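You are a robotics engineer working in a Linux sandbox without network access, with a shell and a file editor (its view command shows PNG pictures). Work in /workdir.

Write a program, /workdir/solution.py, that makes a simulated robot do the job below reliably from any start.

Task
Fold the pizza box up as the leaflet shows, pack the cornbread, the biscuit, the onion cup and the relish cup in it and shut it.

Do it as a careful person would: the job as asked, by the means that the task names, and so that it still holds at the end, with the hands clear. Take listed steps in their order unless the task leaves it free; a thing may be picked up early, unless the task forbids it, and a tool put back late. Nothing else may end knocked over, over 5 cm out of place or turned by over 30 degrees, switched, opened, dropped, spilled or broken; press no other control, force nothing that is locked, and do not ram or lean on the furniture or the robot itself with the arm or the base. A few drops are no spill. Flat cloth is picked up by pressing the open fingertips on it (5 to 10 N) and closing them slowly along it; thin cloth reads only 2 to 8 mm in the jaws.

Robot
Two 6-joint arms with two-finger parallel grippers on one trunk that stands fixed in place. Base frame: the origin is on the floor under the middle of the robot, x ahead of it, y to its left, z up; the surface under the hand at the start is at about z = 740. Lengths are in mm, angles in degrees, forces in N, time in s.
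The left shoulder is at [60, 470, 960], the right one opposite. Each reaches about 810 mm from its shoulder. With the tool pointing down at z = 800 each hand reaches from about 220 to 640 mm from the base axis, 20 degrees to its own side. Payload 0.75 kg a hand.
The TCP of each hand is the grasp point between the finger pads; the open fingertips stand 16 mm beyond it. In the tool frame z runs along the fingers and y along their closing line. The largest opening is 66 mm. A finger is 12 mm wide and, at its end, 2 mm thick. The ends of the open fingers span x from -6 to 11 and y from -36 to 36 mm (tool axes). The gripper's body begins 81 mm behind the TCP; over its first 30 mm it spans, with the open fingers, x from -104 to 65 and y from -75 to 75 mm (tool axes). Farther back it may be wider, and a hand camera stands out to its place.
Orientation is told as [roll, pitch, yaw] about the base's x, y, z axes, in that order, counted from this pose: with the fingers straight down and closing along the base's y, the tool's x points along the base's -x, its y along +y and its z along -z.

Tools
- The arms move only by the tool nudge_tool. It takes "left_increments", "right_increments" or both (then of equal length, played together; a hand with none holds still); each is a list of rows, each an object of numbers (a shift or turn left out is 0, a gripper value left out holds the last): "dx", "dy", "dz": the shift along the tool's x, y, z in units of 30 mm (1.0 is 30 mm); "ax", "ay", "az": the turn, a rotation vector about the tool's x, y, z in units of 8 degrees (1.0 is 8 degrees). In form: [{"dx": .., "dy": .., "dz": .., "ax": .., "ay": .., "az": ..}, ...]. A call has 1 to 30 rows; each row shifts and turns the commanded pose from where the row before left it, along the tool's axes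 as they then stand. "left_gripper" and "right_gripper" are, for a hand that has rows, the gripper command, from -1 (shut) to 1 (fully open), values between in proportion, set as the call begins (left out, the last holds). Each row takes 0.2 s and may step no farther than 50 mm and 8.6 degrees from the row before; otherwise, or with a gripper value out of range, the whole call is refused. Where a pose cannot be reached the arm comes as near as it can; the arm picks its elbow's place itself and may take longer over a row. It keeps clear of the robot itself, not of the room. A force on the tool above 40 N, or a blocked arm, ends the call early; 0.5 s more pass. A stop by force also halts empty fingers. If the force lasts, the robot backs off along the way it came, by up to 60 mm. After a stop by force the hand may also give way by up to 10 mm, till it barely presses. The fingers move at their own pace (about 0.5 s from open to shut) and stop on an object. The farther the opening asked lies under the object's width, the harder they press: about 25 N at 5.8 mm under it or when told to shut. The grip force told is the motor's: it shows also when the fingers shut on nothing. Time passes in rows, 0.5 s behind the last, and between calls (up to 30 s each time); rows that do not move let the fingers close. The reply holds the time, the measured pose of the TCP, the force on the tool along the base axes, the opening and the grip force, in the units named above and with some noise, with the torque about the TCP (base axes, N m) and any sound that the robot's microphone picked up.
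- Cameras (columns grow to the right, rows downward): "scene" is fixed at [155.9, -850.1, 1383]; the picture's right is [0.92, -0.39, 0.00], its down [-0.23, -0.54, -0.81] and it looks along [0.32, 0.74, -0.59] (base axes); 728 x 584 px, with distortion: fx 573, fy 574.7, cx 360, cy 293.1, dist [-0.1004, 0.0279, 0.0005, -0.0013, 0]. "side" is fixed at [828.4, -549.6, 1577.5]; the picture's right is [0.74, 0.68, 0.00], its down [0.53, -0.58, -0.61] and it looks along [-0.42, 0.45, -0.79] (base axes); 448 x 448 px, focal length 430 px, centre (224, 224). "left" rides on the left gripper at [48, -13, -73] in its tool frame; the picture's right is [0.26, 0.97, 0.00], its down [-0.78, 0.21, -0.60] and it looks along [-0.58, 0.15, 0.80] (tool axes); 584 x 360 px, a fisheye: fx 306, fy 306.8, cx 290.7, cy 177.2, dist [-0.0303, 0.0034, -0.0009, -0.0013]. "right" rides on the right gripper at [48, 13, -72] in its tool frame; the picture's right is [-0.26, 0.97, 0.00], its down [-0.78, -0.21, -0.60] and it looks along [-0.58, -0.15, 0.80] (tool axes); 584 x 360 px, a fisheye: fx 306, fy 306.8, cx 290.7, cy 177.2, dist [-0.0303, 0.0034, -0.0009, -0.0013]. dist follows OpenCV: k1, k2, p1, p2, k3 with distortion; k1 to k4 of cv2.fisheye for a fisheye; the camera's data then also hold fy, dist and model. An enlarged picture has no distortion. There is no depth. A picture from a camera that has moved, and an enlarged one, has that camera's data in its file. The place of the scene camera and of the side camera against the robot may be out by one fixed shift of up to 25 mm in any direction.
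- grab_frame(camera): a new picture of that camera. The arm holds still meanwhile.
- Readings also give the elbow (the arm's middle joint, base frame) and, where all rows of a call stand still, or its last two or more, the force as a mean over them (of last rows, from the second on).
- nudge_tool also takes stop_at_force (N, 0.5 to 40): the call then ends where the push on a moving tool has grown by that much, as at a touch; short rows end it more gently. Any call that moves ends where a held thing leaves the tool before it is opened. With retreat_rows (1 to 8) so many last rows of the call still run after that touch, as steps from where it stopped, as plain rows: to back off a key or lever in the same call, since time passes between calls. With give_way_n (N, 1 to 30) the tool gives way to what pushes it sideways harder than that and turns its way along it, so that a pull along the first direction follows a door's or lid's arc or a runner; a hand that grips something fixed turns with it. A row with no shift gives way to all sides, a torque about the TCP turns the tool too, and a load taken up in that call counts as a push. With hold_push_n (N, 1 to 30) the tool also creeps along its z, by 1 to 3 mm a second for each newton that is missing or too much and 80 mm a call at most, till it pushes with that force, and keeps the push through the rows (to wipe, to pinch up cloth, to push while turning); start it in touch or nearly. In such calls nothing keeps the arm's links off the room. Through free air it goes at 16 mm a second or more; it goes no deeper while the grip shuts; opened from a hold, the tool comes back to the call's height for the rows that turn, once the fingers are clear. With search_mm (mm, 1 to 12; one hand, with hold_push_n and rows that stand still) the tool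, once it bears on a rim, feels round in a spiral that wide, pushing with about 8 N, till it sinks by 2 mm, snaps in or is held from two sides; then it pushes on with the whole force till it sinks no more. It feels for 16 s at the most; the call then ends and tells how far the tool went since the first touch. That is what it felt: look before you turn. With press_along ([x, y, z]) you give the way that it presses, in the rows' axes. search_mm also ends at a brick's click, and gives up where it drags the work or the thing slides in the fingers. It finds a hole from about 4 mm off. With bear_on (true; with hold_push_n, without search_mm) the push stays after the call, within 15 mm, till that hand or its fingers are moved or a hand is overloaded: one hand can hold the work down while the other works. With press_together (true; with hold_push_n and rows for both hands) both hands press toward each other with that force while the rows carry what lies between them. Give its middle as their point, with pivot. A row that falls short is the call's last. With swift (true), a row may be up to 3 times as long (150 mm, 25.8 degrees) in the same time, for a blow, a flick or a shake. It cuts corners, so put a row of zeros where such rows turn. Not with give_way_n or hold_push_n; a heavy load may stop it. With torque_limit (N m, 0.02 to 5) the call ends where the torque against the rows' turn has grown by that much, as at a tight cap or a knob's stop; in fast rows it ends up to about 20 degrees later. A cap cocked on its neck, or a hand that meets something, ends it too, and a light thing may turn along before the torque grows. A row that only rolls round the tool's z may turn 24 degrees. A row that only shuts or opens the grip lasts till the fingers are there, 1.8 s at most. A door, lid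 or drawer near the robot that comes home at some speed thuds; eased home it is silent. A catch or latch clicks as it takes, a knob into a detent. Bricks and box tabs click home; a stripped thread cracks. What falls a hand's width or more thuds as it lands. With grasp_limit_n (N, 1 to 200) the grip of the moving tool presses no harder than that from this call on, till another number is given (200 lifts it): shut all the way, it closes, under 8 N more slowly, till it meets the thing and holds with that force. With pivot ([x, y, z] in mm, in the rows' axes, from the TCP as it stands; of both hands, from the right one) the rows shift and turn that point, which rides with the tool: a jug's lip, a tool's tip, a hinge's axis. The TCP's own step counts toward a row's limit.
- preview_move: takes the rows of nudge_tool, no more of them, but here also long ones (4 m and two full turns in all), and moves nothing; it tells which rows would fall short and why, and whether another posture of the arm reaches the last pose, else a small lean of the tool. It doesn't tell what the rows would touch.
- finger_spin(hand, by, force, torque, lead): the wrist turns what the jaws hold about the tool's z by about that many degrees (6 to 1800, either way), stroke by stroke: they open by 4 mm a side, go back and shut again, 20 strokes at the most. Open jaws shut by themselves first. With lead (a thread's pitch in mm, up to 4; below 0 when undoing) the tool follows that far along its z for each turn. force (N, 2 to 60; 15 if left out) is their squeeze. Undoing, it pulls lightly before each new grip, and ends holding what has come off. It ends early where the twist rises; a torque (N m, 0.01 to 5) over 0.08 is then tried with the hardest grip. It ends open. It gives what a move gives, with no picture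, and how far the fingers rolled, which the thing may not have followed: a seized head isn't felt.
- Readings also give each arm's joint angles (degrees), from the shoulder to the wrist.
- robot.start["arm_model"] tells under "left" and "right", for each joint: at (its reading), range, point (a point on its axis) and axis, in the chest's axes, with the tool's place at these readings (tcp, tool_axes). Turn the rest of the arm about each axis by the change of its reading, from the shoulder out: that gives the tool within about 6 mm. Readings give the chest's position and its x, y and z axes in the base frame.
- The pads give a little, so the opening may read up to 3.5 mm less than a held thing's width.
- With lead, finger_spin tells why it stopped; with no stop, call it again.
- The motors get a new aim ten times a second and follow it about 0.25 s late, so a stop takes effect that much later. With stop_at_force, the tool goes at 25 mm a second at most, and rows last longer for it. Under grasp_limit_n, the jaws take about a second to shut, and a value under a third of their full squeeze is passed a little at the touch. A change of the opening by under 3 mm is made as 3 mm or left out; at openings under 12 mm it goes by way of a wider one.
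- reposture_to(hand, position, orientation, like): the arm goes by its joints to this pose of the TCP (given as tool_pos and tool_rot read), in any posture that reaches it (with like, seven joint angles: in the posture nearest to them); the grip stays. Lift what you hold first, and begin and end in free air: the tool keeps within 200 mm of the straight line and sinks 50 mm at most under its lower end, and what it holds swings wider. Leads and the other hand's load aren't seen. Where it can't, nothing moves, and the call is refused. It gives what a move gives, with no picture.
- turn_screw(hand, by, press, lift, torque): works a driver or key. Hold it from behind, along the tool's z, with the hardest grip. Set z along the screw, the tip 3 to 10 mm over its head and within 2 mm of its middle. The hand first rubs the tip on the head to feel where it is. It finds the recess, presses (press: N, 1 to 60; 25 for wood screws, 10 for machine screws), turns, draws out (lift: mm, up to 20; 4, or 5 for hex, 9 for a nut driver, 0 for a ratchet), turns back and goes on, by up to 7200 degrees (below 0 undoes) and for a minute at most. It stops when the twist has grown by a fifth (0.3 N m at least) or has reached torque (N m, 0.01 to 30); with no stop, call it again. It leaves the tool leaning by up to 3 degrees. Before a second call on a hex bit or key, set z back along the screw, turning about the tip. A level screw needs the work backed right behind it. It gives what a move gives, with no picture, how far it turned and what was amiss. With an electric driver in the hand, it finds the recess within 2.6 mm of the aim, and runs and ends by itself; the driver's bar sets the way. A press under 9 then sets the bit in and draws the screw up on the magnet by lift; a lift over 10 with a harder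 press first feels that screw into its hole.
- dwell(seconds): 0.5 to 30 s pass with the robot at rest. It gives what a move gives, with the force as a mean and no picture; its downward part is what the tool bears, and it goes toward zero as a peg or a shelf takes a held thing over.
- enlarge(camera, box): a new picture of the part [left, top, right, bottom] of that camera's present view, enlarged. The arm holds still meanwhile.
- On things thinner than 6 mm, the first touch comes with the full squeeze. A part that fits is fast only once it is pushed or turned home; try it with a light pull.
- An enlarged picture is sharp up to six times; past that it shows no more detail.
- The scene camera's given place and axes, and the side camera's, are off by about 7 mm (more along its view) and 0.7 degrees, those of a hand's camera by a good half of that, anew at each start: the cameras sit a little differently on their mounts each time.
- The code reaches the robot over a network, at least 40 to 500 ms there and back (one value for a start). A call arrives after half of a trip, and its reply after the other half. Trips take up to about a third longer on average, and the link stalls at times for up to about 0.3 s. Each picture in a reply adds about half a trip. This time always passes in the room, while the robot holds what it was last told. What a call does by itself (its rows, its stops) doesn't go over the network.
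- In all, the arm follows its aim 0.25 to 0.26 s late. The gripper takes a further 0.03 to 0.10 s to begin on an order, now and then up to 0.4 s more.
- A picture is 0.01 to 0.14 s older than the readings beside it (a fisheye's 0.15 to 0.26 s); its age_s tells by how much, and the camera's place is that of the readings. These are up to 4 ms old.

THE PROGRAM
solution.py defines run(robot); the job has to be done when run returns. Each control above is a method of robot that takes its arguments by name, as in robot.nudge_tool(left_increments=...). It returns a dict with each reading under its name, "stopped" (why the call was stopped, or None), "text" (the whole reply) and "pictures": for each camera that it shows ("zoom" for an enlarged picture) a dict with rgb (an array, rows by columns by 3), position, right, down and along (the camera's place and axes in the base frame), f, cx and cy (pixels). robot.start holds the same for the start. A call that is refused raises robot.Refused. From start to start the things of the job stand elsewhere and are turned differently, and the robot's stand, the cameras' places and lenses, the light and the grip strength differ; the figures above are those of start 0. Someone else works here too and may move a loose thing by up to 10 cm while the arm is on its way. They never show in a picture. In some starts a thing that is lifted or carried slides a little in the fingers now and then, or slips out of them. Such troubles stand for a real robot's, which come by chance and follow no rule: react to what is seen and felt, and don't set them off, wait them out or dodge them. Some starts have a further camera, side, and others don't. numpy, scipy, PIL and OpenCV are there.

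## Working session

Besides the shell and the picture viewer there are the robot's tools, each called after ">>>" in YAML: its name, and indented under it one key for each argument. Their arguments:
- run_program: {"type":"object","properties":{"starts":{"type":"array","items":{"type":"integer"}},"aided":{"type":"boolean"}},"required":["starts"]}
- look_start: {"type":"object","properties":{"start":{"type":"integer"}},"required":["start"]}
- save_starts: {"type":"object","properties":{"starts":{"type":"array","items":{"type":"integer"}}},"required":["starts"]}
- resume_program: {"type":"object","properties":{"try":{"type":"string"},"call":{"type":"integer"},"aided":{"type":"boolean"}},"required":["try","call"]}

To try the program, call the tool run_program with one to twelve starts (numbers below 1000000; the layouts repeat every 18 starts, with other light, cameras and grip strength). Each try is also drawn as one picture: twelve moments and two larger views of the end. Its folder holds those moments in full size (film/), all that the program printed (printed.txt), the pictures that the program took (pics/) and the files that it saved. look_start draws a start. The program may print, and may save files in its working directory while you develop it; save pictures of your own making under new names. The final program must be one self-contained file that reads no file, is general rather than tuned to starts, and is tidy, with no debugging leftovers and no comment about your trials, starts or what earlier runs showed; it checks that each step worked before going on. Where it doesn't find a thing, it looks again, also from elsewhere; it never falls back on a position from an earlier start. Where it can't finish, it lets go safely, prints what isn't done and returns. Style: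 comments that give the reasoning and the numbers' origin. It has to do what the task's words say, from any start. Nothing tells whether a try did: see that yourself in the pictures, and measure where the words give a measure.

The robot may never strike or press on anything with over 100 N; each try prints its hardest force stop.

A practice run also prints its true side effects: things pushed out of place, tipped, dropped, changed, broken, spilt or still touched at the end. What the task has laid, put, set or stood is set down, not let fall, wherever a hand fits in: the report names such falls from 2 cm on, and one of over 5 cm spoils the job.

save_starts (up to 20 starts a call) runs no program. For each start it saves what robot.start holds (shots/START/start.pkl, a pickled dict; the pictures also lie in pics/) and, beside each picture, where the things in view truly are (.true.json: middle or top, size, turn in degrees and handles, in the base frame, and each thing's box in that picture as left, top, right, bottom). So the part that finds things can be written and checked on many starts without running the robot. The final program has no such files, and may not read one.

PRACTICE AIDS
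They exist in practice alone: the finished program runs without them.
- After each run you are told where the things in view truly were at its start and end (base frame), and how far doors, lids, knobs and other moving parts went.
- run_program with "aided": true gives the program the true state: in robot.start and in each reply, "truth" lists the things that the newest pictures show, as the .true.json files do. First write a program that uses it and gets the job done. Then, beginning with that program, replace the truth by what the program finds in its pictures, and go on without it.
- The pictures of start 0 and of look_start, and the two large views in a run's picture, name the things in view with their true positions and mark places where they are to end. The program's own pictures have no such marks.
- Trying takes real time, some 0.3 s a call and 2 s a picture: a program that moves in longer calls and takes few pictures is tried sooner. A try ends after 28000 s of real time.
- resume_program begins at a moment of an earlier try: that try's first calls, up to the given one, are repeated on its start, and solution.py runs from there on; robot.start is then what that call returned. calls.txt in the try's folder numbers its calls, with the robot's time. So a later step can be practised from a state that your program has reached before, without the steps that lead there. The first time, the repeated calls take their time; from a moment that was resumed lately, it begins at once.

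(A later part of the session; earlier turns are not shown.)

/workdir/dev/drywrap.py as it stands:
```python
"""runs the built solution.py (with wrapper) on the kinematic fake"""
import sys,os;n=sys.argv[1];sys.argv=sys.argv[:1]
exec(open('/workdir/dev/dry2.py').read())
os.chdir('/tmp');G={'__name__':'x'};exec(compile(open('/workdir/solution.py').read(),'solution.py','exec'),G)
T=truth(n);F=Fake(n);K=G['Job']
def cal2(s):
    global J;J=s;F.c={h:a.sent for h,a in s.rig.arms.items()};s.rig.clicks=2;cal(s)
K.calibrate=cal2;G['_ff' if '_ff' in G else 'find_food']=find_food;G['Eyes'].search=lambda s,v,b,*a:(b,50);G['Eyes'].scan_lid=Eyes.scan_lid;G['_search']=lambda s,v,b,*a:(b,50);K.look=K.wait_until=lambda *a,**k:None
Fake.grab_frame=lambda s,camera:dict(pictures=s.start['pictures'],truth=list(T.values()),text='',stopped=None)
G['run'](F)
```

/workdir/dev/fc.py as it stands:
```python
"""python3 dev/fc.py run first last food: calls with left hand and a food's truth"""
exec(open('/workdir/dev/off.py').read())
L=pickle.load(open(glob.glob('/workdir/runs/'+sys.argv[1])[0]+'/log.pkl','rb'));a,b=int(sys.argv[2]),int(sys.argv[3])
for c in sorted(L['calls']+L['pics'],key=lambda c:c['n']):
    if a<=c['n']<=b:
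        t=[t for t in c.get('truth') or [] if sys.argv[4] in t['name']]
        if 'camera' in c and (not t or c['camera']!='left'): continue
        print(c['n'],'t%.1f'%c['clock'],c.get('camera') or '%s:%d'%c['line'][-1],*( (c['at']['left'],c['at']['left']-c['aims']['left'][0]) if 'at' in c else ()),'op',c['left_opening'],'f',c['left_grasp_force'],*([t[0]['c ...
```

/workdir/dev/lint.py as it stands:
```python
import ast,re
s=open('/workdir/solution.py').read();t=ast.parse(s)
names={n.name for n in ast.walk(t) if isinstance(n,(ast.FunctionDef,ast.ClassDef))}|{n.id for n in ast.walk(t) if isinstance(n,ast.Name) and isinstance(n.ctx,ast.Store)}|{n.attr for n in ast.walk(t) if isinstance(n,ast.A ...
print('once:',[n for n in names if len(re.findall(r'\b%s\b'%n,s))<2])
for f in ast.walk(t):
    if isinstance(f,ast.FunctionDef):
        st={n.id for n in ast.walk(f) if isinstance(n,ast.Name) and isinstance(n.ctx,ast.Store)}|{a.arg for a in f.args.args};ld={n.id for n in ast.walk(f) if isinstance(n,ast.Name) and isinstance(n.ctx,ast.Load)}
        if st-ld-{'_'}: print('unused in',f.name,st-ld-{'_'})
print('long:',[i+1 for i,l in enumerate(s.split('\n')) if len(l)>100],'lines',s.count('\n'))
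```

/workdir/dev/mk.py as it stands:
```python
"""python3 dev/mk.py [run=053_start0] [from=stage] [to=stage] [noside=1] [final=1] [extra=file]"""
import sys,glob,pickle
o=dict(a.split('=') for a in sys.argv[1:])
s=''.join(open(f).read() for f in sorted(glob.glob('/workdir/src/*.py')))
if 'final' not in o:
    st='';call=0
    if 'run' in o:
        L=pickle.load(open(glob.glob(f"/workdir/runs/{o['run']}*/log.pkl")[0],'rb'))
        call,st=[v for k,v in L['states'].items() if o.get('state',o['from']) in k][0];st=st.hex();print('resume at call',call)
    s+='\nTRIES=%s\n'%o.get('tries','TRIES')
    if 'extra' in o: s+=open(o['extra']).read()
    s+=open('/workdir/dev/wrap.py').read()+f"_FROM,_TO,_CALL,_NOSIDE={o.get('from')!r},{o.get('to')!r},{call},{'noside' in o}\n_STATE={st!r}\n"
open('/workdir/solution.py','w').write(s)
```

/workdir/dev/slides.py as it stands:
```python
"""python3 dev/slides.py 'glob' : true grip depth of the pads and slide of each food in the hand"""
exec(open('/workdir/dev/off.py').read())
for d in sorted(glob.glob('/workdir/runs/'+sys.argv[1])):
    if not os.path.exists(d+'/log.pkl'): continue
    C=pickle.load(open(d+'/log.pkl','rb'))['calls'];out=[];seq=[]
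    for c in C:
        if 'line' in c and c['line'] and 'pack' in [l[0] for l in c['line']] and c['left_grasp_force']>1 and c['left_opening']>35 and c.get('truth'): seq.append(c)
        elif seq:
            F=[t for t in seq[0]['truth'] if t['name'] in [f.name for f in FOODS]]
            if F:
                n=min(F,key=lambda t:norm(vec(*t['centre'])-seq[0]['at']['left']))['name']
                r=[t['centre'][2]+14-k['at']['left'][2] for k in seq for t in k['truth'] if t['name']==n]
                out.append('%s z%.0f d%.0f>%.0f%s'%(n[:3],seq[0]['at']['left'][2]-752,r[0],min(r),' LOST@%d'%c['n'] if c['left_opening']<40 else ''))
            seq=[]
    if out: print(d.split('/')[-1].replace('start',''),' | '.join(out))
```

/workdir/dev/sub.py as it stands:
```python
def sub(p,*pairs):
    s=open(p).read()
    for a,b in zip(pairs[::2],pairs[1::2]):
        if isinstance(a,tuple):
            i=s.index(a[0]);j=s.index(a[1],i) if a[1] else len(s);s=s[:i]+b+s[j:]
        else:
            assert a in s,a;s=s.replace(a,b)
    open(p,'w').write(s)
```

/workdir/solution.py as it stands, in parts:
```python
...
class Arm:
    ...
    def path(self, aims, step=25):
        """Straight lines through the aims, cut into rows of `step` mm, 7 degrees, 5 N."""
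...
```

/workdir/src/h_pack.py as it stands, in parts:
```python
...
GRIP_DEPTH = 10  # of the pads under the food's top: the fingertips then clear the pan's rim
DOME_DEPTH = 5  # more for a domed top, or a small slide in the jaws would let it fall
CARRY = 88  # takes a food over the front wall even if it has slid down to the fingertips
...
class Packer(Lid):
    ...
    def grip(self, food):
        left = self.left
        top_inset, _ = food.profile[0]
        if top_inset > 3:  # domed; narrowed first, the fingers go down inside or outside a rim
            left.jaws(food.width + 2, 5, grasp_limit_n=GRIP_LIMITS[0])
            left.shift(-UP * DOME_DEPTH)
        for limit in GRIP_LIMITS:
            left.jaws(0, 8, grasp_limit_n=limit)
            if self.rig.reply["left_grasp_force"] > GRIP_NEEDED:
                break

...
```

>>> resume_program:
  try: "076_start3007"
  call: 556
  aided: true

```text
start 3007: the program ran to its end; ended at 1198 s after 69 calls; force stops 0; side effects: none; picture: runs/078_start3007/film.png
truly, at the start (base frame, mm): pizza box middle [438.0, -76.0, 753.0], turned 180.0 degrees; cornbread middle [323.0, 236.0, 776.0], turned -88.0 degrees; pizza box inside top [438.0, -78.0, 755.0], turned 180.0 degrees; biscuit middle [397.0, 241.0, 769.0], turned 91.0 degrees; onion cup middle [481.0, 237.0, 766.0], turned 90.0 degrees; relish cup middle [560.0, 236.0, 766.0], turned 90.0 degrees; pizza box right side middle [319.0, -75.0, 753.0], turned to 0.0 degrees (shut 90.0, open 0.0); pizza box right front ear middle [321.0, 47.0, 753.0], turned to -0.0 degrees (shut 90.0, open 0.0); black packing board middle [437.0, -98.0, 746.0], turned -90.0 degrees; pizza box front wall middle [439.0, 47.0, 753.0], turned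 to 0.0 degrees (shut 90.0, open 0.0); pizza box wall top middle [439.0, 77.0, 754.0], turned to 0.0 degrees (shut 90.0, open 0.0); pizza box right back ear middle [319.0, -198.0, 753.0], turned to 0.0 degrees (shut 90.0, open 0.0); pizza box inner wall middle [439.0, 106.0, 754.0], turned to 0.0 degrees (shut 90.0, open 0.0); pizza box back wall middle [437.0, -200.0, 753.0], turned to 0.0 degrees (shut 90.0, open 0.0); pizza box left side middle [556.0, -77.0, 753.0], turned to 0.0 degrees (shut 90.0, open 0.0); pizza box left front ear middle [557.0, 45.0, 753.0], turned to -0.0 degrees (shut 90.0, open 0.0)
truly, at the end (base frame, mm): pizza box middle [383.0, -51.0, 753.0], turned -180.0 degrees; cornbread middle [342.0, -88.0, 769.0], turned -88.0 degrees; pizza box inside top [383.0, -52.0, 755.0], turned -180.0 degrees; biscuit middle [412.0, -95.0, 768.0], turned 20.0 degrees; onion cup middle [481.0, 237.0, 766.0], turned 90.0 degrees; relish cup middle [560.0, 236.0, 766.0], turned 90.0 degrees; pizza box lid flap middle [384.0, -293.0, 944.0], turned to 79.0 degrees (shut 90.0, open 0.0); pizza box wall top middle [383.0, 43.0, 806.0], turned to 94.9 degrees (shut 90.0, open 0.0); pizza box lid middle [384.0, -248.0, 857.0], turned to 10.7 degrees (shut 90.0, open 0.0); pizza box front wall middle [383.0, 46.0, 780.0], turned to 89.5 degrees (shut 90.0, open 0.0); pizza box right lid wing middle [298.0, -234.0, 873.0], turned to 92.9 degrees (shut 90.0, open 0.0); pizza box left lid wing middle [469.0, -234.0, 873.0], turned to 95.3 degrees (shut 90.0, open 0.0); pizza box inner wall middle [383.0, 39.0, 780.0], turned to 84.4 degrees (shut 90.0, open 0.0); pizza box right front ear middle [320.0, 43.0, 780.0], turned to 89.6 degrees (shut 90.0, open 0.0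); pizza box left front ear middle [445.0, 43.0, 780.0], turned to 89.6 degrees (shut 90.0, open 0.0); sheet pan middle [443.0, 333.0, 756.0], turned 141.0 degrees
truly, parts that move: pizza box right side turns from 90 (shut) to 0 (open) degrees: 0 at the start, 0 to 137.8 on the way, 89.8 at the end; pizza box right front ear turns from 90 (shut) to 0 (open) degrees: -0 at the start, -4.6 to 145.7 on the way, 89.6 at the end; pizza box front wall turns from 90 (shut) to 0 (open) degrees: 0 at the start, -8.4 to 90.4 on the way, 89.5 at the end; pizza box wall top turns from 90 (shut) to 0 (open) degrees: 0 at the start, -0.1 to 95 on the way, 94.9 at the end; pizza box right back ear turns from 90 (shut) to 0 (open) degrees: 0 at the start, -4.8 to 151 on the way, 89.3 at the end; pizza box inner wall turns from 90 (shut) to 0 (open) degrees: 0 at the start, 0 to 109.1 on the way, 84.4 at the end; pizza box back wall turns from 90 (shut) to 0 (open) degrees: 0 at the start, 0 to 39 on the way, 39 at the end; pizza box left side turns from 90 (shut) to 0 (open) degrees: 0 at the start, 0 to 138.6 on the way, 89.8 at the end
```

```bash
cd /workdir; cp keep/solution_v2.py solution.py; grep -v '^$' runs/078_start3007/printed.txt | cut -c1-200; python3 dev/slides.py '078*'; python3 dev/fc.py 078_start3007 564 630 biscuit | cut -c1-150
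```

```text
= pack biscuit   !! 571 stopped in row 18 (left hand): the held thing left the tool; the commanded pose is now the measured one []
Trouble (pack the biscuit): the biscuit is not in the hand
582 m0.77 [378.3 -56.7  -0.3] [383.0, -50.0] 0.0 
  food 600 biscuit m0.57 err [-6.  -6.9 -0. ] from [-3.  -4.7  0.7]
625 m0.78 [378.3 -56.5  -0.3] [383.0, -51.0] 0.0 
= pack onion cup {'nudge_tool': 38, 'dwell': 8, 'scene': 5, 'left': 7, 'reposture_to': 1, 'right': 1} cpu 6
078_3007 bis z21 d15>15 LOST@571 | bis z12 d19>18
564 t1114.1 shift:323 [396.3 241.9 804.2] [-0.5  2.  -4.3] op 65.9 f 0.0 [396.0, 243.0, 775.0] 4 
565 t1115.6 reach_for:1674 [397.6 241.8 776.9] [ 0.8  1.9 -3.8] op 65.9 f 0.1 [396.0, 243.0, 775.0] 4 
566 t1116.5 shift:323 [395.6 241.4 779.2] [ 0.1  1.9 -3.8] op 65.9 f 0.0 [396.0, 243.0, 775.0] 4 
567 t1118.7 grip:1683 [394.6 240.6 779.8] [-0.9  1.1 -3.3] op 54.0 f 0.1 [394.0, 243.0, 775.0] 4 
568 t1119.6 shift:323 [395.1 240.6 774. ] [-0.4  1.1 -4.1] op 54.0 f 0.1 [394.0, 243.0, 775.0] 4 
569 t1122.1 grip:1686 [395.3 240.7 773. ] [-0.1  1.2 -5. ] op 50.2 f 4.2 [393.0, 243.0, 774.0] 4 
570 t1123.3 pack:1708 [395.2 240.8 772.8] [-0.3  1.3 -5.2] op 50.2 f 3.6 [393.0, 243.0, 774.0] 3 
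571 t1129.1 pack:1709 [410.2 -97.1 846.8] [-0.9 -0.9 -2.7] op 21.8 f 0.1 [414.0, -83.0, 769.0] 0 stopped in row 18 (l
572 t1130.3 pack:1709 [ 411.2 -100.   842.7] [ 1.  -0.5  0.3] op 3.4 f 0.0 [414.0, -83.0, 769.0] 0 
573 t1132.0 pack:1721 [411.7 -98.8 842.9] [1.5 0.7 0.4] op 59.8 f 0.1 [414.0, -83.0, 769.0] 0 
574 t1133.8 pack:1722 [409.1 -97.7 882.9] [-1.1  1.8 -9.6] op 59.8 f 0.0 [414.0, -83.0, 769.0] 0 
575 t1134.7 stand_back:1013 [409.3 -98.  883.8] [-0.9  1.5 -8.6] op 59.8 f 0.0 [414.0, -83.0, 769.0] 0 
576 t1135.6 stand_back:1014 [409.3 -98.2 884.2] [-0.9  1.3 -8.2] op 59.8 f 0.0 [414.0, -83.0, 769.0] 0 
577 t1138.7 stand_back:1013 [370.5 183.4 993. ] [ 0.5 -0.5  0.8] op 65.7 f 0.1 [414.0, -83.0, 769.0] 0 
578 t1139.6 stand_back:1014 [369.6 184.4 991.7] [-0.4  0.6 -0.6] op 65.7 f 0.2 [414.0, -83.0, 769.0] 0 
579 t1140.7 look:1033 [369.5 184.5 991.6] [-0.5  0.7 -0.6] op 65.7 f 0.1 [414.0, -83.0, 769.0] 0 
581 t1140.7 left op 65.7 f 0.1 [414.0, -83.0, 769.0] 0 
583 t1143.7 survey:1609 [381.5  50.3 920.2] [-3.5  0.3 -1.8] op 65.7 f 0.1 [414.0, -83.0, 769.0] 0 
584 t1145.0 survey:1610 [382.5  51.  920.1] [-2.5  1.  -1.9] op 65.7 f 0.1 [414.0, -83.0, 769.0] 0 
585 t1145.0 left op 65.7 f 0.1 [414.0, -83.0, 769.0] 0 
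586 t1147.1 survey:1609 [476.1 222.6 920.1] [ 1.1  2.6 -1.9] op 65.7 f 0.1 [414.0, -83.0, 769.0] 0 
587 t1148.3 survey:1610 [475.6 223.1 920.5] [ 0.6  3.1 -1.5] op 65.7 f 0.0 [414.0, -83.0, 769.0] 0 
588 t1148.3 left op 65.7 f 0.0 [414.0, -83.0, 769.0] 0 
589 t1150.4 survey:1609 [395.8 319.6 922. ] [ 0.8 -0.4 -0. ] op 65.7 f 0.0 [414.0, -83.0, 769.0] 0 
590 t1151.5 survey:1610 [395.3 320.  922.4] [ 0.3 -0.   0.4] op 65.7 f 0.1 [414.0, -83.0, 769.0] 0 
591 t1151.5 left op 65.7 f 0.1 [414.0, -83.0, 769.0] 0 
592 t1153.3 survey:1609 [456.2 430.6 943.4] [1.2 0.6 1.4] op 65.7 f 0.1 [414.0, -83.0, 769.0] 0 
593 t1154.5 survey:1610 [456.5 430.5 943.5] [1.5 0.5 1.5] op 65.7 f 0.0 [414.0, -83.0, 769.0] 0 
594 t1154.5 left op 65.7 f 0.0 [414.0, -83.0, 769.0] 0 
596 t1161.4 reach_for:1664 [408.9 -88.  868.2] [-2.1 -2.8 -2.1] op 65.7 f 0.0 [414.0, -83.0, 769.0] 0 
597 t1163.0 reach_for:1665 [409.8 -87.7 811.2] [-1.2 -2.5 -1.1] op 65.7 f 0.1 [414.0, -83.0, 769.0] 0 
598 t1164.1 find_again:1624 [409.  -86.5 806.8] [-2.  -1.3 -5.5] op 65.7 f 0.2 [414.0, -83.0, 769.0] 0 
600 t1164.1 left op 65.7 f 0.2 [414.0, -83.0, 769.0] 0 
601 t1166.5 reach_for:1672 [409.2 -89.9 796.3] [ 1.2 -0.  -0.7] op 65.7 f 0.0 [414.0, -83.0, 769.0] 0 
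602 t1167.8 reach_for:1674 [407.7 -89.6 771.3] [-0.3  0.3 -1.7] op 65.7 f 0.0 [414.0, -83.0, 769.0] 0 
603 t1170.1 grip:1683 [407.  -89.3 768.2] [-1.   0.6 -4.8] op 52.7 f 0.1 [414.0, -84.0, 769.0] 0 
604 t1171.0 shift:323 [406.7 -88.3 763.8] [-1.3  1.6 -4.2] op 52.7 f 0.1 [414.0, -84.0, 769.0] 0 
605 t1173.5 grip:1686 [406.6 -88.6 763.6] [-1.3  1.3 -4.3] op 50.2 f 5.2 [414.0, -84.0, 769.0] 0 
606 t1174.6 pack:1708 [406.6 -88.6 763.6] [-1.3  1.3 -4.3] op 50.2 f 5.3 [414.0, -84.0, 769.0] 0 
607 t1178.6 pack:1709 [410.1 -97.1 845. ] [-1.1 -0.3 -2.8] op 50.2 f 4.8 [413.0, -95.0, 850.0] 1 
608 t1180.3 pack:1710 [411.5 -96.1 794.8] [ 0.3  0.7 -4.1] op 50.2 f 4.7 [414.0, -95.0, 799.0] 1 
610 t1180.3 left op 50.2 f 4.7 [414.0, -95.0, 799.0] 1 
611 t1182.8 pack:1713 [409.9 -96.  763.8] [-1.1  1.3 -1.6] op 50.2 f 4.9 [412.0, -95.0, 769.0] 0 
612 t1184.0 pack:1714 [410.  -96.1 763.8] [-1.   1.2 -1.6] op 50.2 f 4.7 [412.0, -95.0, 769.0] 0 
613 t1185.9 pack:1721 [410.3 -96.1 761.6] [-0.6  1.2 -3.8] op 60.3 f 0.1 [412.0, -95.0, 768.0] 0 
614 t1187.6 pack:1722 [409.8 -95.3 809. ] [-1.1  2.  -6.4] op 60.3 f 0.1 [412.0, -95.0, 768.0] 0 
615 t1188.5 shift:323 [408.4 -81.7 814.7] [-2.5  0.6 -5.7] op 60.3 f 0.0 [412.0, -95.0, 768.0] 0 
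616 t1189.7 find_again:1624 [408.4 -80.5 814.9] [-2.6  1.7 -5.5] op 60.3 f 0.1 [412.0, -95.0, 768.0] 0 
618 t1189.7 left op 60.3 f 0.1 [412.0, -95.0, 768.0] 0 
619 t1191.5 stand_back:1013 [408.4 -80.4 815.2] [-2.6  1.9 -5.2] op 60.3 f 0.0 [412.0, -95.0, 768.0] 0 
620 t1192.8 stand_back:1011 [410.1 -81.  857.4] [-0.9  1.3 -4.8] op 60.3 f 0.0 [412.0, -95.0, 768.0] 0 
621 t1196.0 stand_back:1013 [372.3 182.4 990.8] [ 2.3 -0.9 -1.4] op 65.9 f 0.0 [412.0, -95.0, 768.0] 0 
622 t1197.2 look:1033 [372.  184.  990.5] [ 2.   0.7 -1.7] op 65.9 f 0.0 [412.0, -95.0, 768.0] 0 
624 t1197.2 left op 65.9 f 0.0 [412.0, -95.0, 768.0] 0 
```

```bash
cd /workdir; python3 - <<'E'
import sys;sys.path.insert(0,'/workdir/dev')
from sub import sub
sub('/workdir/src/h_pack.py',
'DOME_DEPTH = 5  # more for a domed top, or a small slide in the jaws would let it fall',
'DOME_DEPTH = 4  # more for a domed food, to get past its shoulder to its full width',
'''        if top_inset > 3:  # domed; narrowed first, the fingers go down inside or outside a rim
''','''        if top_inset > 3:
            # Close beside the food, the fingers go down without meeting the pan's rim.
''')
E
python3 dev/mk.py final=1; python3 dev/lint.py; cp solution.py keep/solution_v3.py; diff keep/solution_v2.py keep/solution_v3.py; timeout 550 python3 dev/drywrap.py 6 2>&1 | tail -5 | cut -c1-300
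```

```text
once: ['__setitem__', '__getitem__']
unused in find_board_edge {'self'}
unused in search {'self'}
unused in agreement {'self'}
long: [] lines 1843
1590a1591
> DOME_DEPTH = 4  # more for a domed food, to get past its shoulder to its full width
1677a1679,1690
>     def grip(self, food):
>         left = self.left
>         top_inset, _ = food.profile[0]
>         if top_inset > 3:
>             # Close beside the food, the fingers go down without meeting the pan's rim.
>             left.jaws(food.width + 2, 5, grasp_limit_n=GRIP_LIMITS[0])
>             left.shift(-UP * DOME_DEPTH)
>         for limit in GRIP_LIMITS:
>             left.jaws(0, 8, grasp_limit_n=limit)
>             if self.rig.reply["left_grasp_force"] > GRIP_NEEDED:
>                 break
> 
1690,1693c1703
<         for limit in GRIP_LIMITS:
<             left.jaws(0, 8, grasp_limit_n=limit)
<             if self.rig.reply["left_grasp_force"] > GRIP_NEEDED:
<                 break
---
>         self.grip(food)
   150 [('fold_ear', 1217)] {'CLOSE': 9}
The box is folded, packed and shut.
```

>>> save_starts:
  starts: [50001,61234,77777,88003,123456,204816,250007,314159,400004,432100,500005,555555,612345,700001,765432,808080,876543,900009,950123,999999]

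```text
shots/50001: start.pkl, pics/000_scene.true.json, pics/000_right.true.json, pics/000_left.true.json, pics/000_side.true.json
shots/61234: start.pkl, pics/000_scene.true.json, pics/000_right.true.json, pics/000_left.true.json, pics/000_side.true.json
shots/77777: start.pkl, pics/000_scene.true.json, pics/000_right.true.json, pics/000_left.true.json, pics/000_side.true.json
shots/88003: start.pkl, pics/000_scene.true.json, pics/000_right.true.json, pics/000_left.true.json, pics/000_side.true.json
shots/123456: start.pkl, pics/000_scene.true.json, pics/000_right.true.json, pics/000_left.true.json, pics/000_side.true.json
shots/204816: start.pkl, pics/000_scene.true.json, pics/000_right.true.json, pics/000_left.true.json, pics/000_side.true.json
shots/250007: start.pkl, pics/000_scene.true.json, pics/000_right.true.json, pics/000_left.true.json, pics/000_side.true.json
shots/314159: start.pkl, pics/000_scene.true.json, pics/000_right.true.json, pics/000_left.true.json, pics/000_side.true.json
shots/400004: start.pkl, pics/000_scene.true.json, pics/000_right.true.json, pics/000_left.true.json, pics/000_side.true.json
shots/432100: start.pkl, pics/000_scene.true.json, pics/000_right.true.json, pics/000_left.true.json, pics/000_side.true.json
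shots/500005: start.pkl, pics/000_scene.true.json, pics/000_right.true.json, pics/000_left.true.json, pics/000_side.true.json
shots/555555: start.pkl, pics/000_scene.true.json, pics/000_right.true.json, pics/000_left.true.json, pics/000_side.true.json
shots/612345: start.pkl, pics/000_scene.true.json, pics/000_right.true.json, pics/000_left.true.json, pics/000_side.true.json
shots/700001: start.pkl, pics/000_scene.true.json, pics/000_right.true.json, pics/000_left.true.json, pics/000_side.true.json
shots/765432: start.pkl, pics/000_scene.true.json, pics/000_right.true.json, pics/000_left.true.json, pics/000_side.true.json
shots/808080: start.pkl, pics/000_scene.true.json, pics/000_right.true.json, pics/000_left.true.json, pics/000_side.true.json
shots/876543: start.pkl, pics/000_scene.true.json, pics/000_right.true.json, pics/000_left.true.json, pics/000_side.true.json
shots/900009: start.pkl, pics/000_scene.true.json, pics/000_right.true.json, pics/000_left.true.json, pics/000_side.true.json
shots/950123: start.pkl, pics/000_scene.true.json, pics/000_right.true.json, pics/000_left.true.json, pics/000_side.true.json
shots/999999: start.pkl, pics/000_scene.true.json, pics/000_right.true.json, pics/000_left.true.json, pics/000_side.true.json
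```

```bash
cd /workdir; cmp solution.py keep/solution_v3.py && echo "v3 in place"
```

```text
v3 in place
```

>>> run_program:
  starts: [36001,36002,36003,36004,36006,36008,36009,36012,36013,36014,36016,36017]

```text
start 36001: the program ran to its end; ended at 1258 s after 742 calls; force stops 0; side effects: none; picture: runs/080_start36001/film.png
truly, at the start (base frame, mm): pizza box middle [438.0, -76.0, 753.0], turned 180.0 degrees; cornbread middle [323.0, 236.0, 776.0], turned -88.0 degrees; pizza box inside top [438.0, -78.0, 755.0], turned 180.0 degrees; biscuit middle [397.0, 241.0, 769.0], turned 91.0 degrees; onion cup middle [481.0, 237.0, 766.0], turned 90.0 degrees; relish cup middle [560.0, 236.0, 766.0], turned 90.0 degrees; sheet pan middle [443.0, 333.0, 757.0], turned 141.0 degrees; pizza box right side middle [319.0, -75.0, 753.0], turned to 0.0 degrees (shut 90.0, open 0.0); black packing board middle [437.0, -98.0, 746.0], turned -90.0 degrees; pizza box right back ear middle [319.0, -198.0, 753.0], turned to 0.0 degrees (shut 90.0, open 0.0); pizza box right front ear middle [321.0, 47.0, 753.0], turned to -0.0 degrees (shut 90.0, open 0.0); pizza box back wall middle [437.0, -200.0, 753.0], turned to 0.0 degrees (shut 90.0, open 0.0); pizza box front wall middle [439.0, 47.0, 753.0], turned to 0.0 degrees (shut 90.0, open 0.0); pizza box inner wall middle [439.0, 106.0, 754.0], turned to 0.0 degrees (shut 90.0, open 0.0); pizza box wall top middle [439.0, 77.0, 754.0], turned to 0.0 degrees (shut 90.0, open 0.0); pizza box left side middle [556.0, -77.0, 753.0], turned to 0.0 degrees (shut 90.0, open 0.0)
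truly, at the end (base frame, mm): pizza box middle [387.0, -57.0, 753.0], turned -179.0 degrees; pizza box wall top middle [386.0, 36.0, 806.0], turned to 93.6 degrees (shut 90.0, open 0.0); pizza box front wall middle [386.0, 39.0, 780.0], turned to 89.5 degrees (shut 90.0, open 0.0); pizza box inner wall middle [386.0, 32.0, 780.0], turned to 85.6 degrees (shut 90.0, open 0.0); sheet pan middle [442.0, 335.0, 756.0], turned 140.0 degrees; pizza box lid middle [387.0, -64.0, 804.0], turned to 94.0 degrees (shut 90.0, open 0.0); pizza box right side middle [295.0, -58.0, 780.0], turned to 89.8 degrees (shut 90.0, open 0.0); pizza box left lid wing middle [472.0, -61.0, 783.0], turned to 94.9 degrees (shut 90.0, open 0.0); pizza box left side middle [478.0, -56.0, 780.0], turned to 89.8 degrees (shut 90.0, open 0.0); pizza box back wall middle [388.0, -155.0, 780.0], turned to 87.7 degrees (shut 90.0, open 0.0); pizza box left back ear middle [450.0, -150.0, 780.0], turned to 89.5 degrees (shut 90.0, open 0.0); black packing board middle [437.0, -98.0, 746.0], turned -90.0 degrees
truly, parts that move: pizza box right side turns from 90 (shut) to 0 (open) degrees: 0 at the start, 0 to 137.5 on the way, 89.8 at the end; pizza box right back ear turns from 90 (shut) to 0 (open) degrees: 0 at the start, -4.5 to 150.8 on the way, 89.5 at the end; pizza box right front ear turns from 90 (shut) to 0 (open) degrees: -0 at the start, -4.3 to 146.2 on the way, 89.6 at the end; pizza box back wall turns from 90 (shut) to 0 (open) degrees: 0 at the start, 0 to 87.7 on the way, 87.7 at the end; pizza box front wall turns from 90 (shut) to 0 (open) degrees: 0 at the start, -7.7 to 90.5 on the way, 89.5 at the end; pizza box inner wall turns from 90 (shut) to 0 (open) degrees: 0 at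 the start, 0 to 108.8 on the way, 85.6 at the end; pizza box wall top turns from 90 (shut) to 0 (open) degrees: 0 at the start, -0.1 to 95 on the way, 93.6 at the end; pizza box left side turns from 90 (shut) to 0 (open) degrees: 0 at the start, 0 to 138.6 on the way, 89.8 at the end
The box is folded, packed and shut.

start 36002: the program ran to its end; ended at 1449 s after 750 calls; force stops 0; side effects: none; picture: runs/080_start36002/film.png
truly, at the start (base frame, mm): pizza box middle [446.0, -103.0, 753.0], turned -179.0 degrees; cornbread middle [321.0, 208.0, 766.0], turned -86.0 degrees; pizza box inside top [446.0, -105.0, 755.0], turned -179.0 degrees; biscuit middle [401.0, 209.0, 765.0], turned 91.0 degrees; onion cup middle [480.0, 211.0, 766.0], turned 91.0 degrees; relish cup middle [561.0, 217.0, 775.0], turned 92.0 degrees; pizza box right side middle [328.0, -106.0, 753.0], turned to -0.0 degrees (shut 90.0, open 0.0); pizza box right front ear middle [325.0, 17.0, 753.0], turned to 0.0 degrees (shut 90.0, open 0.0); black packing board middle [446.0, -125.0, 746.0], turned -89.0 degrees; pizza box front wall middle [443.0, 20.0, 753.0], turned to 0.0 degrees (shut 90.0, open 0.0); pizza box wall top middle [443.0, 50.0, 753.0], turned to 0.0 degrees (shut 90.0, open 0.0); pizza box right back ear middle [330.0, -228.0, 753.0], turned to 0.0 degrees (shut 90.0, open 0.0); pizza box inner wall middle [442.0, 79.0, 753.0], turned to 0.0 degrees (shut 90.0, open 0.0); pizza box back wall middle [448.0, -226.0, 753.0], turned to -0.0 degrees (shut 90.0, open 0.0); sheet pan middle [469.0, 303.0, 757.0], turned 69.0 degrees; pizza box left side middle [564.0, -101.0, 753.0], turned to -0.0 degrees (shut 90.0, open 0.0)
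truly, at the end (base frame, mm): pizza box wall top middle [375.0, 36.0, 806.0], turned to 93.9 degrees (shut 90.0, open 0.0); pizza box front wall middle [375.0, 40.0, 780.0], turned to 89.5 degrees (shut 90.0, open 0.0); pizza box inner wall middle [375.0, 32.0, 780.0], turned to 85.3 degrees (shut 90.0, open 0.0); sheet pan middle [469.0, 304.0, 756.0], turned 69.0 degrees; pizza box lid middle [377.0, -64.0, 804.0], turned to 94.1 degrees (shut 90.0, open 0.0); pizza box right side middle [285.0, -59.0, 780.0], turned to 89.8 degrees (shut 90.0, open 0.0); pizza box right lid wing middle [290.0, -63.0, 782.0], turned to 91.3 degrees (shut 90.0, open 0.0); pizza box left side middle [468.0, -56.0, 780.0], turned to 89.8 degrees (shut 90.0, open 0.0); pizza box back wall middle [378.0, -155.0, 780.0], turned to 87.7 degrees (shut 90.0, open 0.0); black packing board middle [446.0, -125.0, 746.0], turned -89.0 degrees
truly, parts that move: pizza box right side turns from 90 (shut) to 0 (open) degrees: -0 at the start, -0 to 138 on the way, 89.8 at the end; pizza box right front ear turns from 90 (shut) to 0 (open) degrees: 0 at the start, -5 to 145.2 on the way, 89.6 at the end; pizza box front wall turns from 90 (shut) to 0 (open) degrees: 0 at the start, -7.7 to 90.5 on the way, 89.5 at the end; pizza box wall top turns from 90 (shut) to 0 (open) degrees: 0 at the start, -0.3 to 95.1 on the way, 93.9 at the end; pizza box right back ear turns from 90 (shut) to 0 (open) degrees: 0 at the start, -5.2 to 151.3 on the way, 89.5 at the end; pizza box inner wall turns from 90 (shut) to 0 (open) degrees: 0 at the start, 0 to 108.9 on the way, 85.3 at the end; pizza box back wall turns from 90 (shut) to 0 (open) degrees: -0 at the start, -0 to 87.7 on the way, 87.7 at the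 end; pizza box left side turns from 90 (shut) to 0 (open) degrees: -0 at the start, -0 to 138.6 on the way, 89.8 at the end
The box is folded, packed and shut.

start 36003: the program ran to its end; ended at 1475 s after 733 calls; force stops 0; side effects: none; picture: runs/080_start36003/film.png
truly, at the start (base frame, mm): pizza box middle [449.0, -138.0, 753.0], turned 180.0 degrees; cornbread middle [328.0, 174.0, 772.0], turned -86.0 degrees; pizza box inside top [449.0, -140.0, 755.0], turned 180.0 degrees; biscuit middle [409.0, 179.0, 775.0], turned 88.0 degrees; onion cup middle [491.0, 175.0, 766.0], turned 90.0 degrees; relish cup middle [570.0, 175.0, 766.0], turned 90.0 degrees; pizza box right front ear middle [332.0, -15.0, 753.0], turned to -0.0 degrees (shut 90.0, open 0.0); pizza box right side middle [331.0, -138.0, 753.0], turned to 0.0 degrees (shut 90.0, open 0.0); pizza box front wall middle [450.0, -15.0, 753.0], turned to 0.0 degrees (shut 90.0, open 0.0); pizza box wall top middle [450.0, 15.0, 754.0], turned to 0.0 degrees (shut 90.0, open 0.0); black packing board middle [449.0, -160.0, 746.0], turned -90.0 degrees; pizza box inner wall middle [450.0, 44.0, 754.0], turned to 0.0 degrees (shut 90.0, open 0.0); pizza box right back ear middle [331.0, -260.0, 753.0], turned to 0.0 degrees (shut 90.0, open 0.0); pizza box back wall middle [449.0, -261.0, 753.0], turned to 0.0 degrees (shut 90.0, open 0.0); pizza box left front ear middle [568.0, -16.0, 753.0], turned to -0.0 degrees (shut 90.0, open 0.0); pizza box left side middle [568.0, -138.0, 753.0], turned to 0.0 degrees (shut 90.0, open 0.0)
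truly, at the end (base frame, mm): pizza box middle [377.0, -48.0, 753.0], turned 179.0 degrees; pizza box wall top middle [378.0, 46.0, 806.0], turned to 94.6 degrees (shut 90.0, open 0.0); pizza box front wall middle [378.0, 49.0, 780.0], turned to 89.5 degrees (shut 90.0, open 0.0); pizza box inner wall middle [378.0, 42.0, 780.0], turned to 84.6 degrees (shut 90.0, open 0.0); pizza box lid flap middle [378.0, 37.0, 780.0], turned to 86.2 degrees (shut 90.0, open 0.0); sheet pan middle [487.0, 274.0, 756.0], turned 117.0 degrees; pizza box lid middle [377.0, -55.0, 804.0], turned to 93.5 degrees (shut 90.0, open 0.0); pizza box right side middle [285.0, -46.0, 780.0], turned to 89.8 degrees (shut 90.0, open 0.0); pizza box left lid wing middle [462.0, -53.0, 784.0], turned to 94.0 degrees (shut 90.0, open 0.0); pizza box left side middle [468.0, -49.0, 780.0], turned to 89.8 degrees (shut 90.0, open 0.0); pizza box back wall middle [375.0, -145.0, 780.0], turned to 87.7 degrees (shut 90.0, open 0.0); black packing board middle [449.0, -159.0, 746.0], turned -90.0 degrees
truly, parts that move: pizza box right front ear turns from 90 (shut) to 0 (open) degrees: -0 at the start, -5.3 to 145.6 on the way, 89.6 at the end; pizza box right side turns from 90 (shut) to 0 (open) degrees: 0 at the start, -0.3 to 138.2 on the way, 89.8 at the end; pizza box front wall turns from 90 (shut) to 0 (open) degrees: 0 at the start, -6.1 to 90.4 on the way, 89.5 at the end; pizza box wall top turns from 90 (shut) to 0 (open) degrees: 0 at the start, -0.3 to 95 on the way, 94.6 at the end; pizza box inner wall turns from 90 (shut) to 0 (open) degrees: 0 at the start, 0 to 110.6 on the way, 84.6 at the end; pizza box right back ear turns from 90 (shut) to 0 (open) degrees: 0 at the start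, -5.5 to 150.9 on the way, 89.5 at the end; pizza box back wall turns from 90 (shut) to 0 (open) degrees: 0 at the start, 0 to 89.4 on the way, 87.7 at the end; pizza box left front ear turns from 90 (shut) to 0 (open) degrees: -0 at the start, -6.3 to 145.6 on the way, 89.6 at the end
The box is folded, packed and shut.

start 36004: the program ran to its end; ended at 1342 s after 774 calls; force stops 0; side effects: none; picture: runs/080_start36004/film.png
truly, at the start (base frame, mm): pizza box middle [494.0, -171.0, 753.0], turned -179.0 degrees; cornbread middle [351.0, 140.0, 776.0], turned -86.0 degrees; pizza box inside top [494.0, -173.0, 755.0], turned -179.0 degrees; biscuit middle [431.0, 141.0, 769.0], turned 91.0 degrees; onion cup middle [530.0, 143.0, 766.0], turned 91.0 degrees; relish cup middle [609.0, 144.0, 766.0], turned 91.0 degrees; pizza box right front ear middle [374.0, -51.0, 753.0], turned to -0.0 degrees (shut 90.0, open 0.0); pizza box right side middle [376.0, -173.0, 753.0], turned to -0.0 degrees (shut 90.0, open 0.0); pizza box inner wall middle [491.0, 11.0, 753.0], turned to 0.0 degrees (shut 90.0, open 0.0); sheet pan middle [493.0, 218.0, 757.0], turned -46.0 degrees; pizza box front wall middle [492.0, -48.0, 753.0], turned to -0.0 degrees (shut 90.0, open 0.0); pizza box wall top middle [492.0, -18.0, 753.0], turned to 0.0 degrees (shut 90.0, open 0.0); black packing board middle [494.0, -193.0, 746.0], turned -89.0 degrees; pizza box right back ear middle [378.0, -296.0, 753.0], turned to 0.0 degrees (shut 90.0, open 0.0); pizza box back wall middle [496.0, -294.0, 753.0], turned to 0.0 degrees (shut 90.0, open 0.0); pizza box left front ear middle [610.0, -47.0, 753.0], turned to -0.0 degrees (shut 90.0, open 0.0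)
truly, at the end (base frame, mm): pizza box wall top middle [385.0, 22.0, 806.0], turned to 93.8 degrees (shut 90.0, open 0.0); pizza box front wall middle [385.0, 26.0, 780.0], turned to 89.5 degrees (shut 90.0, open 0.0); pizza box inner wall middle [385.0, 19.0, 780.0], turned to 85.4 degrees (shut 90.0, open 0.0); pizza box lid flap middle [386.0, 14.0, 780.0], turned to 86.2 degrees (shut 90.0, open 0.0); sheet pan middle [492.0, 219.0, 757.0], turned -46.0 degrees; pizza box lid middle [387.0, -78.0, 804.0], turned to 93.6 degrees (shut 90.0, open 0.0); pizza box right side middle [295.0, -72.0, 780.0], turned to 89.8 degrees (shut 90.0, open 0.0); pizza box left side middle [478.0, -70.0, 780.0], turned to 89.8 degrees (shut 90.0, open 0.0); pizza box back wall middle [388.0, -169.0, 780.0], turned to 87.7 degrees (shut 90.0, open 0.0); black packing board middle [494.0, -192.0, 746.0], turned -89.0 degrees
truly, parts that move: pizza box right front ear turns from 90 (shut) to 0 (open) degrees: -0 at the start, -5.4 to 145.4 on the way, 89.6 at the end; pizza box right side turns from 90 (shut) to 0 (open) degrees: -0 at the start, -0.7 to 138.3 on the way, 89.8 at the end; pizza box inner wall turns from 90 (shut) to 0 (open) degrees: 0 at the start, 0 to 109.1 on the way, 85.4 at the end; pizza box front wall turns from 90 (shut) to 0 (open) degrees: -0 at the start, -7.9 to 91.3 on the way, 89.5 at the end; pizza box wall top turns from 90 (shut) to 0 (open) degrees: 0 at the start, -0.3 to 94.9 on the way, 93.8 at the end; pizza box right back ear turns from 90 (shut) to 0 (open) degrees: 0 at the start, -5.5 to 151.2 on the way, 89.5 at the end; pizza box back wall turns from 90 (shut) to 0 (open) degrees: 0 at the start, 0 to 90.6 on the way, 87.7 at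 the end; pizza box left front ear turns from 90 (shut) to 0 (open) degrees: -0 at the start, -6.1 to 145.4 on the way, 89.6 at the end
The box is folded, packed and shut.

start 36006: the program ran to its end; ended at 1306 s after 768 calls; force stops 0; side effects: none; picture: runs/080_start36006/film.png
truly, at the start (base frame, mm): pizza box middle [449.0, -159.0, 753.0], turned 179.0 degrees; cornbread middle [333.0, 150.0, 774.0], turned -89.0 degrees; pizza box inside top [449.0, -160.0, 755.0], turned 179.0 degrees; biscuit middle [415.0, 157.0, 774.0], turned 89.0 degrees; onion cup middle [497.0, 184.0, 770.0], turned 92.0 degrees; relish cup middle [572.0, 153.0, 770.0], turned 90.0 degrees; sheet pan middle [462.0, 196.0, 757.0], turned 81.0 degrees; pizza box inner wall middle [451.0, 24.0, 753.0], turned to 0.0 degrees (shut 90.0, open 0.0); pizza box right front ear middle [332.0, -35.0, 753.0], turned to -0.0 degrees (shut 90.0, open 0.0); pizza box wall top middle [450.0, -5.0, 753.0], turned to 0.0 degrees (shut 90.0, open 0.0); pizza box front wall middle [450.0, -35.0, 753.0], turned to -0.0 degrees (shut 90.0, open 0.0); pizza box right side middle [330.0, -157.0, 753.0], turned to -0.0 degrees (shut 90.0, open 0.0); pizza box right back ear middle [329.0, -280.0, 753.0], turned to 0.0 degrees (shut 90.0, open 0.0); black packing board middle [448.0, -180.0, 746.0], turned -91.0 degrees; pizza box left front ear middle [568.0, -37.0, 753.0], turned to -0.0 degrees (shut 90.0, open 0.0); pizza box back wall middle [447.0, -282.0, 753.0], turned to 0.0 degrees (shut 90.0, open 0.0)
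truly, at the end (base frame, mm): pizza box wall top middle [379.0, 40.0, 806.0], turned to 93.8 degrees (shut 90.0, open 0.0); sheet pan middle [461.0, 197.0, 757.0], turned 81.0 degrees; pizza box front wall middle [379.0, 43.0, 780.0], turned to 89.5 degrees (shut 90.0, open 0.0); pizza box inner wall middle [379.0, 36.0, 780.0], turned to 85.4 degrees (shut 90.0, open 0.0); pizza box lid flap middle [379.0, 32.0, 781.0], turned to 86.3 degrees (shut 90.0, open 0.0); pizza box lid middle [378.0, -61.0, 805.0], turned to 93.5 degrees (shut 90.0, open 0.0); pizza box right lid wing middle [293.0, -57.0, 784.0], turned to 93.2 degrees (shut 90.0, open 0.0); pizza box right side middle [287.0, -53.0, 780.0], turned to 89.8 degrees (shut 90.0, open 0.0); pizza box left side middle [470.0, -54.0, 780.0], turned to 89.8 degrees (shut 90.0, open 0.0); pizza box back wall middle [378.0, -151.0, 780.0], turned to 87.7 degrees (shut 90.0, open 0.0); black packing board middle [448.0, -180.0, 746.0], turned -91.0 degrees
truly, parts that move: pizza box inner wall turns from 90 (shut) to 0 (open) degrees: 0 at the start, 0 to 110.1 on the way, 85.4 at the end; pizza box right front ear turns from 90 (shut) to 0 (open) degrees: -0 at the start, -4.6 to 145.4 on the way, 89.6 at the end; pizza box wall top turns from 90 (shut) to 0 (open) degrees: 0 at the start, -0.1 to 95.1 on the way, 93.8 at the end; pizza box front wall turns from 90 (shut) to 0 (open) degrees: -0 at the start, -7.3 to 90.5 on the way, 89.5 at the end; pizza box right side turns from 90 (shut) to 0 (open) degrees: -0 at the start, -0 to 137.7 on the way, 89.8 at the end; pizza box right back ear turns from 90 (shut) to 0 (open) degrees: 0 at the start, -4.8 to 150.2 on the way, 89.5 at the end; pizza box left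 front ear turns from 90 (shut) to 0 (open) degrees: -0 at the start, -6.1 to 144 on the way, 89.6 at the end; pizza box back wall turns from 90 (shut) to 0 (open) degrees: 0 at the start, 0 to 90 on the way, 87.7 at the end
The box is folded, packed and shut.

start 36008: the program ran to its end; ended at 1288 s after 754 calls; force stops 0; side effects: none; picture: runs/080_start36008/film.png
truly, at the start (base frame, mm): pizza box middle [441.0, -55.0, 753.0], turned 179.0 degrees; cornbread middle [326.0, 259.0, 770.0], turned -88.0 degrees; pizza box inside top [441.0, -57.0, 755.0], turned 179.0 degrees; biscuit middle [399.0, 245.0, 773.0], turned 102.0 degrees; onion cup middle [476.0, 253.0, 770.0], turned 101.0 degrees; relish cup middle [553.0, 269.0, 770.0], turned 101.0 degrees; pizza box right side middle [323.0, -54.0, 753.0], turned to 0.0 degrees (shut 90.0, open 0.0); sheet pan middle [426.0, 275.0, 757.0], turned -92.0 degrees; pizza box right back ear middle [321.0, -177.0, 753.0], turned to 0.0 degrees (shut 90.0, open 0.0); black packing board middle [440.0, -77.0, 746.0], turned -91.0 degrees; pizza box right front ear middle [324.0, 68.0, 753.0], turned to -0.0 degrees (shut 90.0, open 0.0); pizza box back wall middle [439.0, -179.0, 753.0], turned to -0.0 degrees (shut 90.0, open 0.0); pizza box front wall middle [442.0, 68.0, 753.0], turned to -0.0 degrees (shut 90.0, open 0.0); pizza box wall top middle [442.0, 98.0, 753.0], turned to -0.0 degrees (shut 90.0, open 0.0); pizza box inner wall middle [442.0, 127.0, 753.0], turned to 0.0 degrees (shut 90.0, open 0.0); pizza box left side middle [559.0, -56.0, 753.0], turned to 0.0 degrees (shut 90.0, open 0.0)
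truly, at the end (base frame, mm): pizza box middle [376.0, -61.0, 753.0], turned 179.0 degrees; pizza box wall top middle [377.0, 32.0, 806.0], turned to 94.8 degrees (shut 90.0, open 0.0); pizza box front wall middle [377.0, 35.0, 780.0], turned to 89.5 degrees (shut 90.0, open 0.0); pizza box inner wall middle [376.0, 28.0, 780.0], turned to 84.4 degrees (shut 90.0, open 0.0); pizza box lid flap middle [376.0, 24.0, 782.0], turned to 86.6 degrees (shut 90.0, open 0.0); sheet pan middle [425.0, 275.0, 757.0], turned -92.0 degrees; pizza box lid middle [375.0, -69.0, 805.0], turned to 93.2 degrees (shut 90.0, open 0.0); pizza box right lid wing middle [290.0, -64.0, 784.0], turned to 93.1 degrees (shut 90.0, open 0.0); pizza box right side middle [284.0, -61.0, 780.0], turned to 89.8 degrees (shut 90.0, open 0.0); pizza box left side middle [467.0, -62.0, 780.0], turned to 89.8 degrees (shut 90.0, open 0.0); black packing board middle [440.0, -77.0, 746.0], turned -91.0 degrees; pizza box back wall middle [375.0, -159.0, 780.0], turned to 87.7 degrees (shut 90.0, open 0.0)
truly, parts that move: pizza box right side turns from 90 (shut) to 0 (open) degrees: 0 at the start, 0 to 137.7 on the way, 89.8 at the end; pizza box right back ear turns from 90 (shut) to 0 (open) degrees: 0 at the start, -4.7 to 150.6 on the way, 89.5 at the end; pizza box right front ear turns from 90 (shut) to 0 (open) degrees: -0 at the start, -4.6 to 147.2 on the way, 89.6 at the end; pizza box back wall turns from 90 (shut) to 0 (open) degrees: -0 at the start, -0 to 87.7 on the way, 87.7 at the end; pizza box front wall turns from 90 (shut) to 0 (open) degrees: -0 at the start, -6.9 to 90.4 on the way, 89.5 at the end; pizza box wall top turns from 90 (shut) to 0 (open) degrees: -0 at the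 start, -0.3 to 95 on the way, 94.8 at the end; pizza box inner wall turns from 90 (shut) to 0 (open) degrees: 0 at the start, 0 to 110.3 on the way, 84.4 at the end; pizza box left side turns from 90 (shut) to 0 (open) degrees: 0 at the start, 0 to 138.7 on the way, 89.8 at the end
The box is folded, packed and shut.

start 36009: the program ran to its end; ended at 1800 s after 882 calls; force stops 0; side effects: none; picture: runs/080_start36009/film.png
truly, at the start (base frame, mm): pizza box middle [450.0, -177.0, 753.0], turned -176.0 degrees; cornbread middle [368.0, 124.0, 766.0], turned -86.0 degrees; pizza box inside top [450.0, -179.0, 755.0], turned -176.0 degrees; biscuit middle [448.0, 126.0, 765.0], turned 91.0 degrees; onion cup middle [520.0, 153.0, 773.0], turned 80.0 degrees; relish cup middle [595.0, 132.0, 770.0], turned 80.0 degrees; pizza box right side middle [332.0, -185.0, 753.0], turned to -0.0 degrees (shut 90.0, open 0.0); pizza box right front ear middle [324.0, -62.0, 753.0], turned to -0.0 degrees (shut 90.0, open 0.0); pizza box right back ear middle [340.0, -307.0, 753.0], turned to 0.0 degrees (shut 90.0, open 0.0); pizza box front wall middle [442.0, -54.0, 753.0], turned to -0.0 degrees (shut 90.0, open 0.0); pizza box wall top middle [440.0, -24.0, 753.0], turned to -0.0 degrees (shut 90.0, open 0.0); black packing board middle [495.0, -208.0, 746.0], turned -89.0 degrees; pizza box back wall middle [458.0, -300.0, 753.0], turned to -0.0 degrees (shut 90.0, open 0.0); pizza box inner wall middle [438.0, 5.0, 753.0], turned to 0.0 degrees (shut 90.0, open 0.0); pizza box left side middle [568.0, -169.0, 753.0], turned to 0.0 degrees (shut 90.0, open 0.0); pizza box left front ear middle [559.0, -47.0, 753.0], turned to -0.0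 degrees (shut 90.0, open 0.0)
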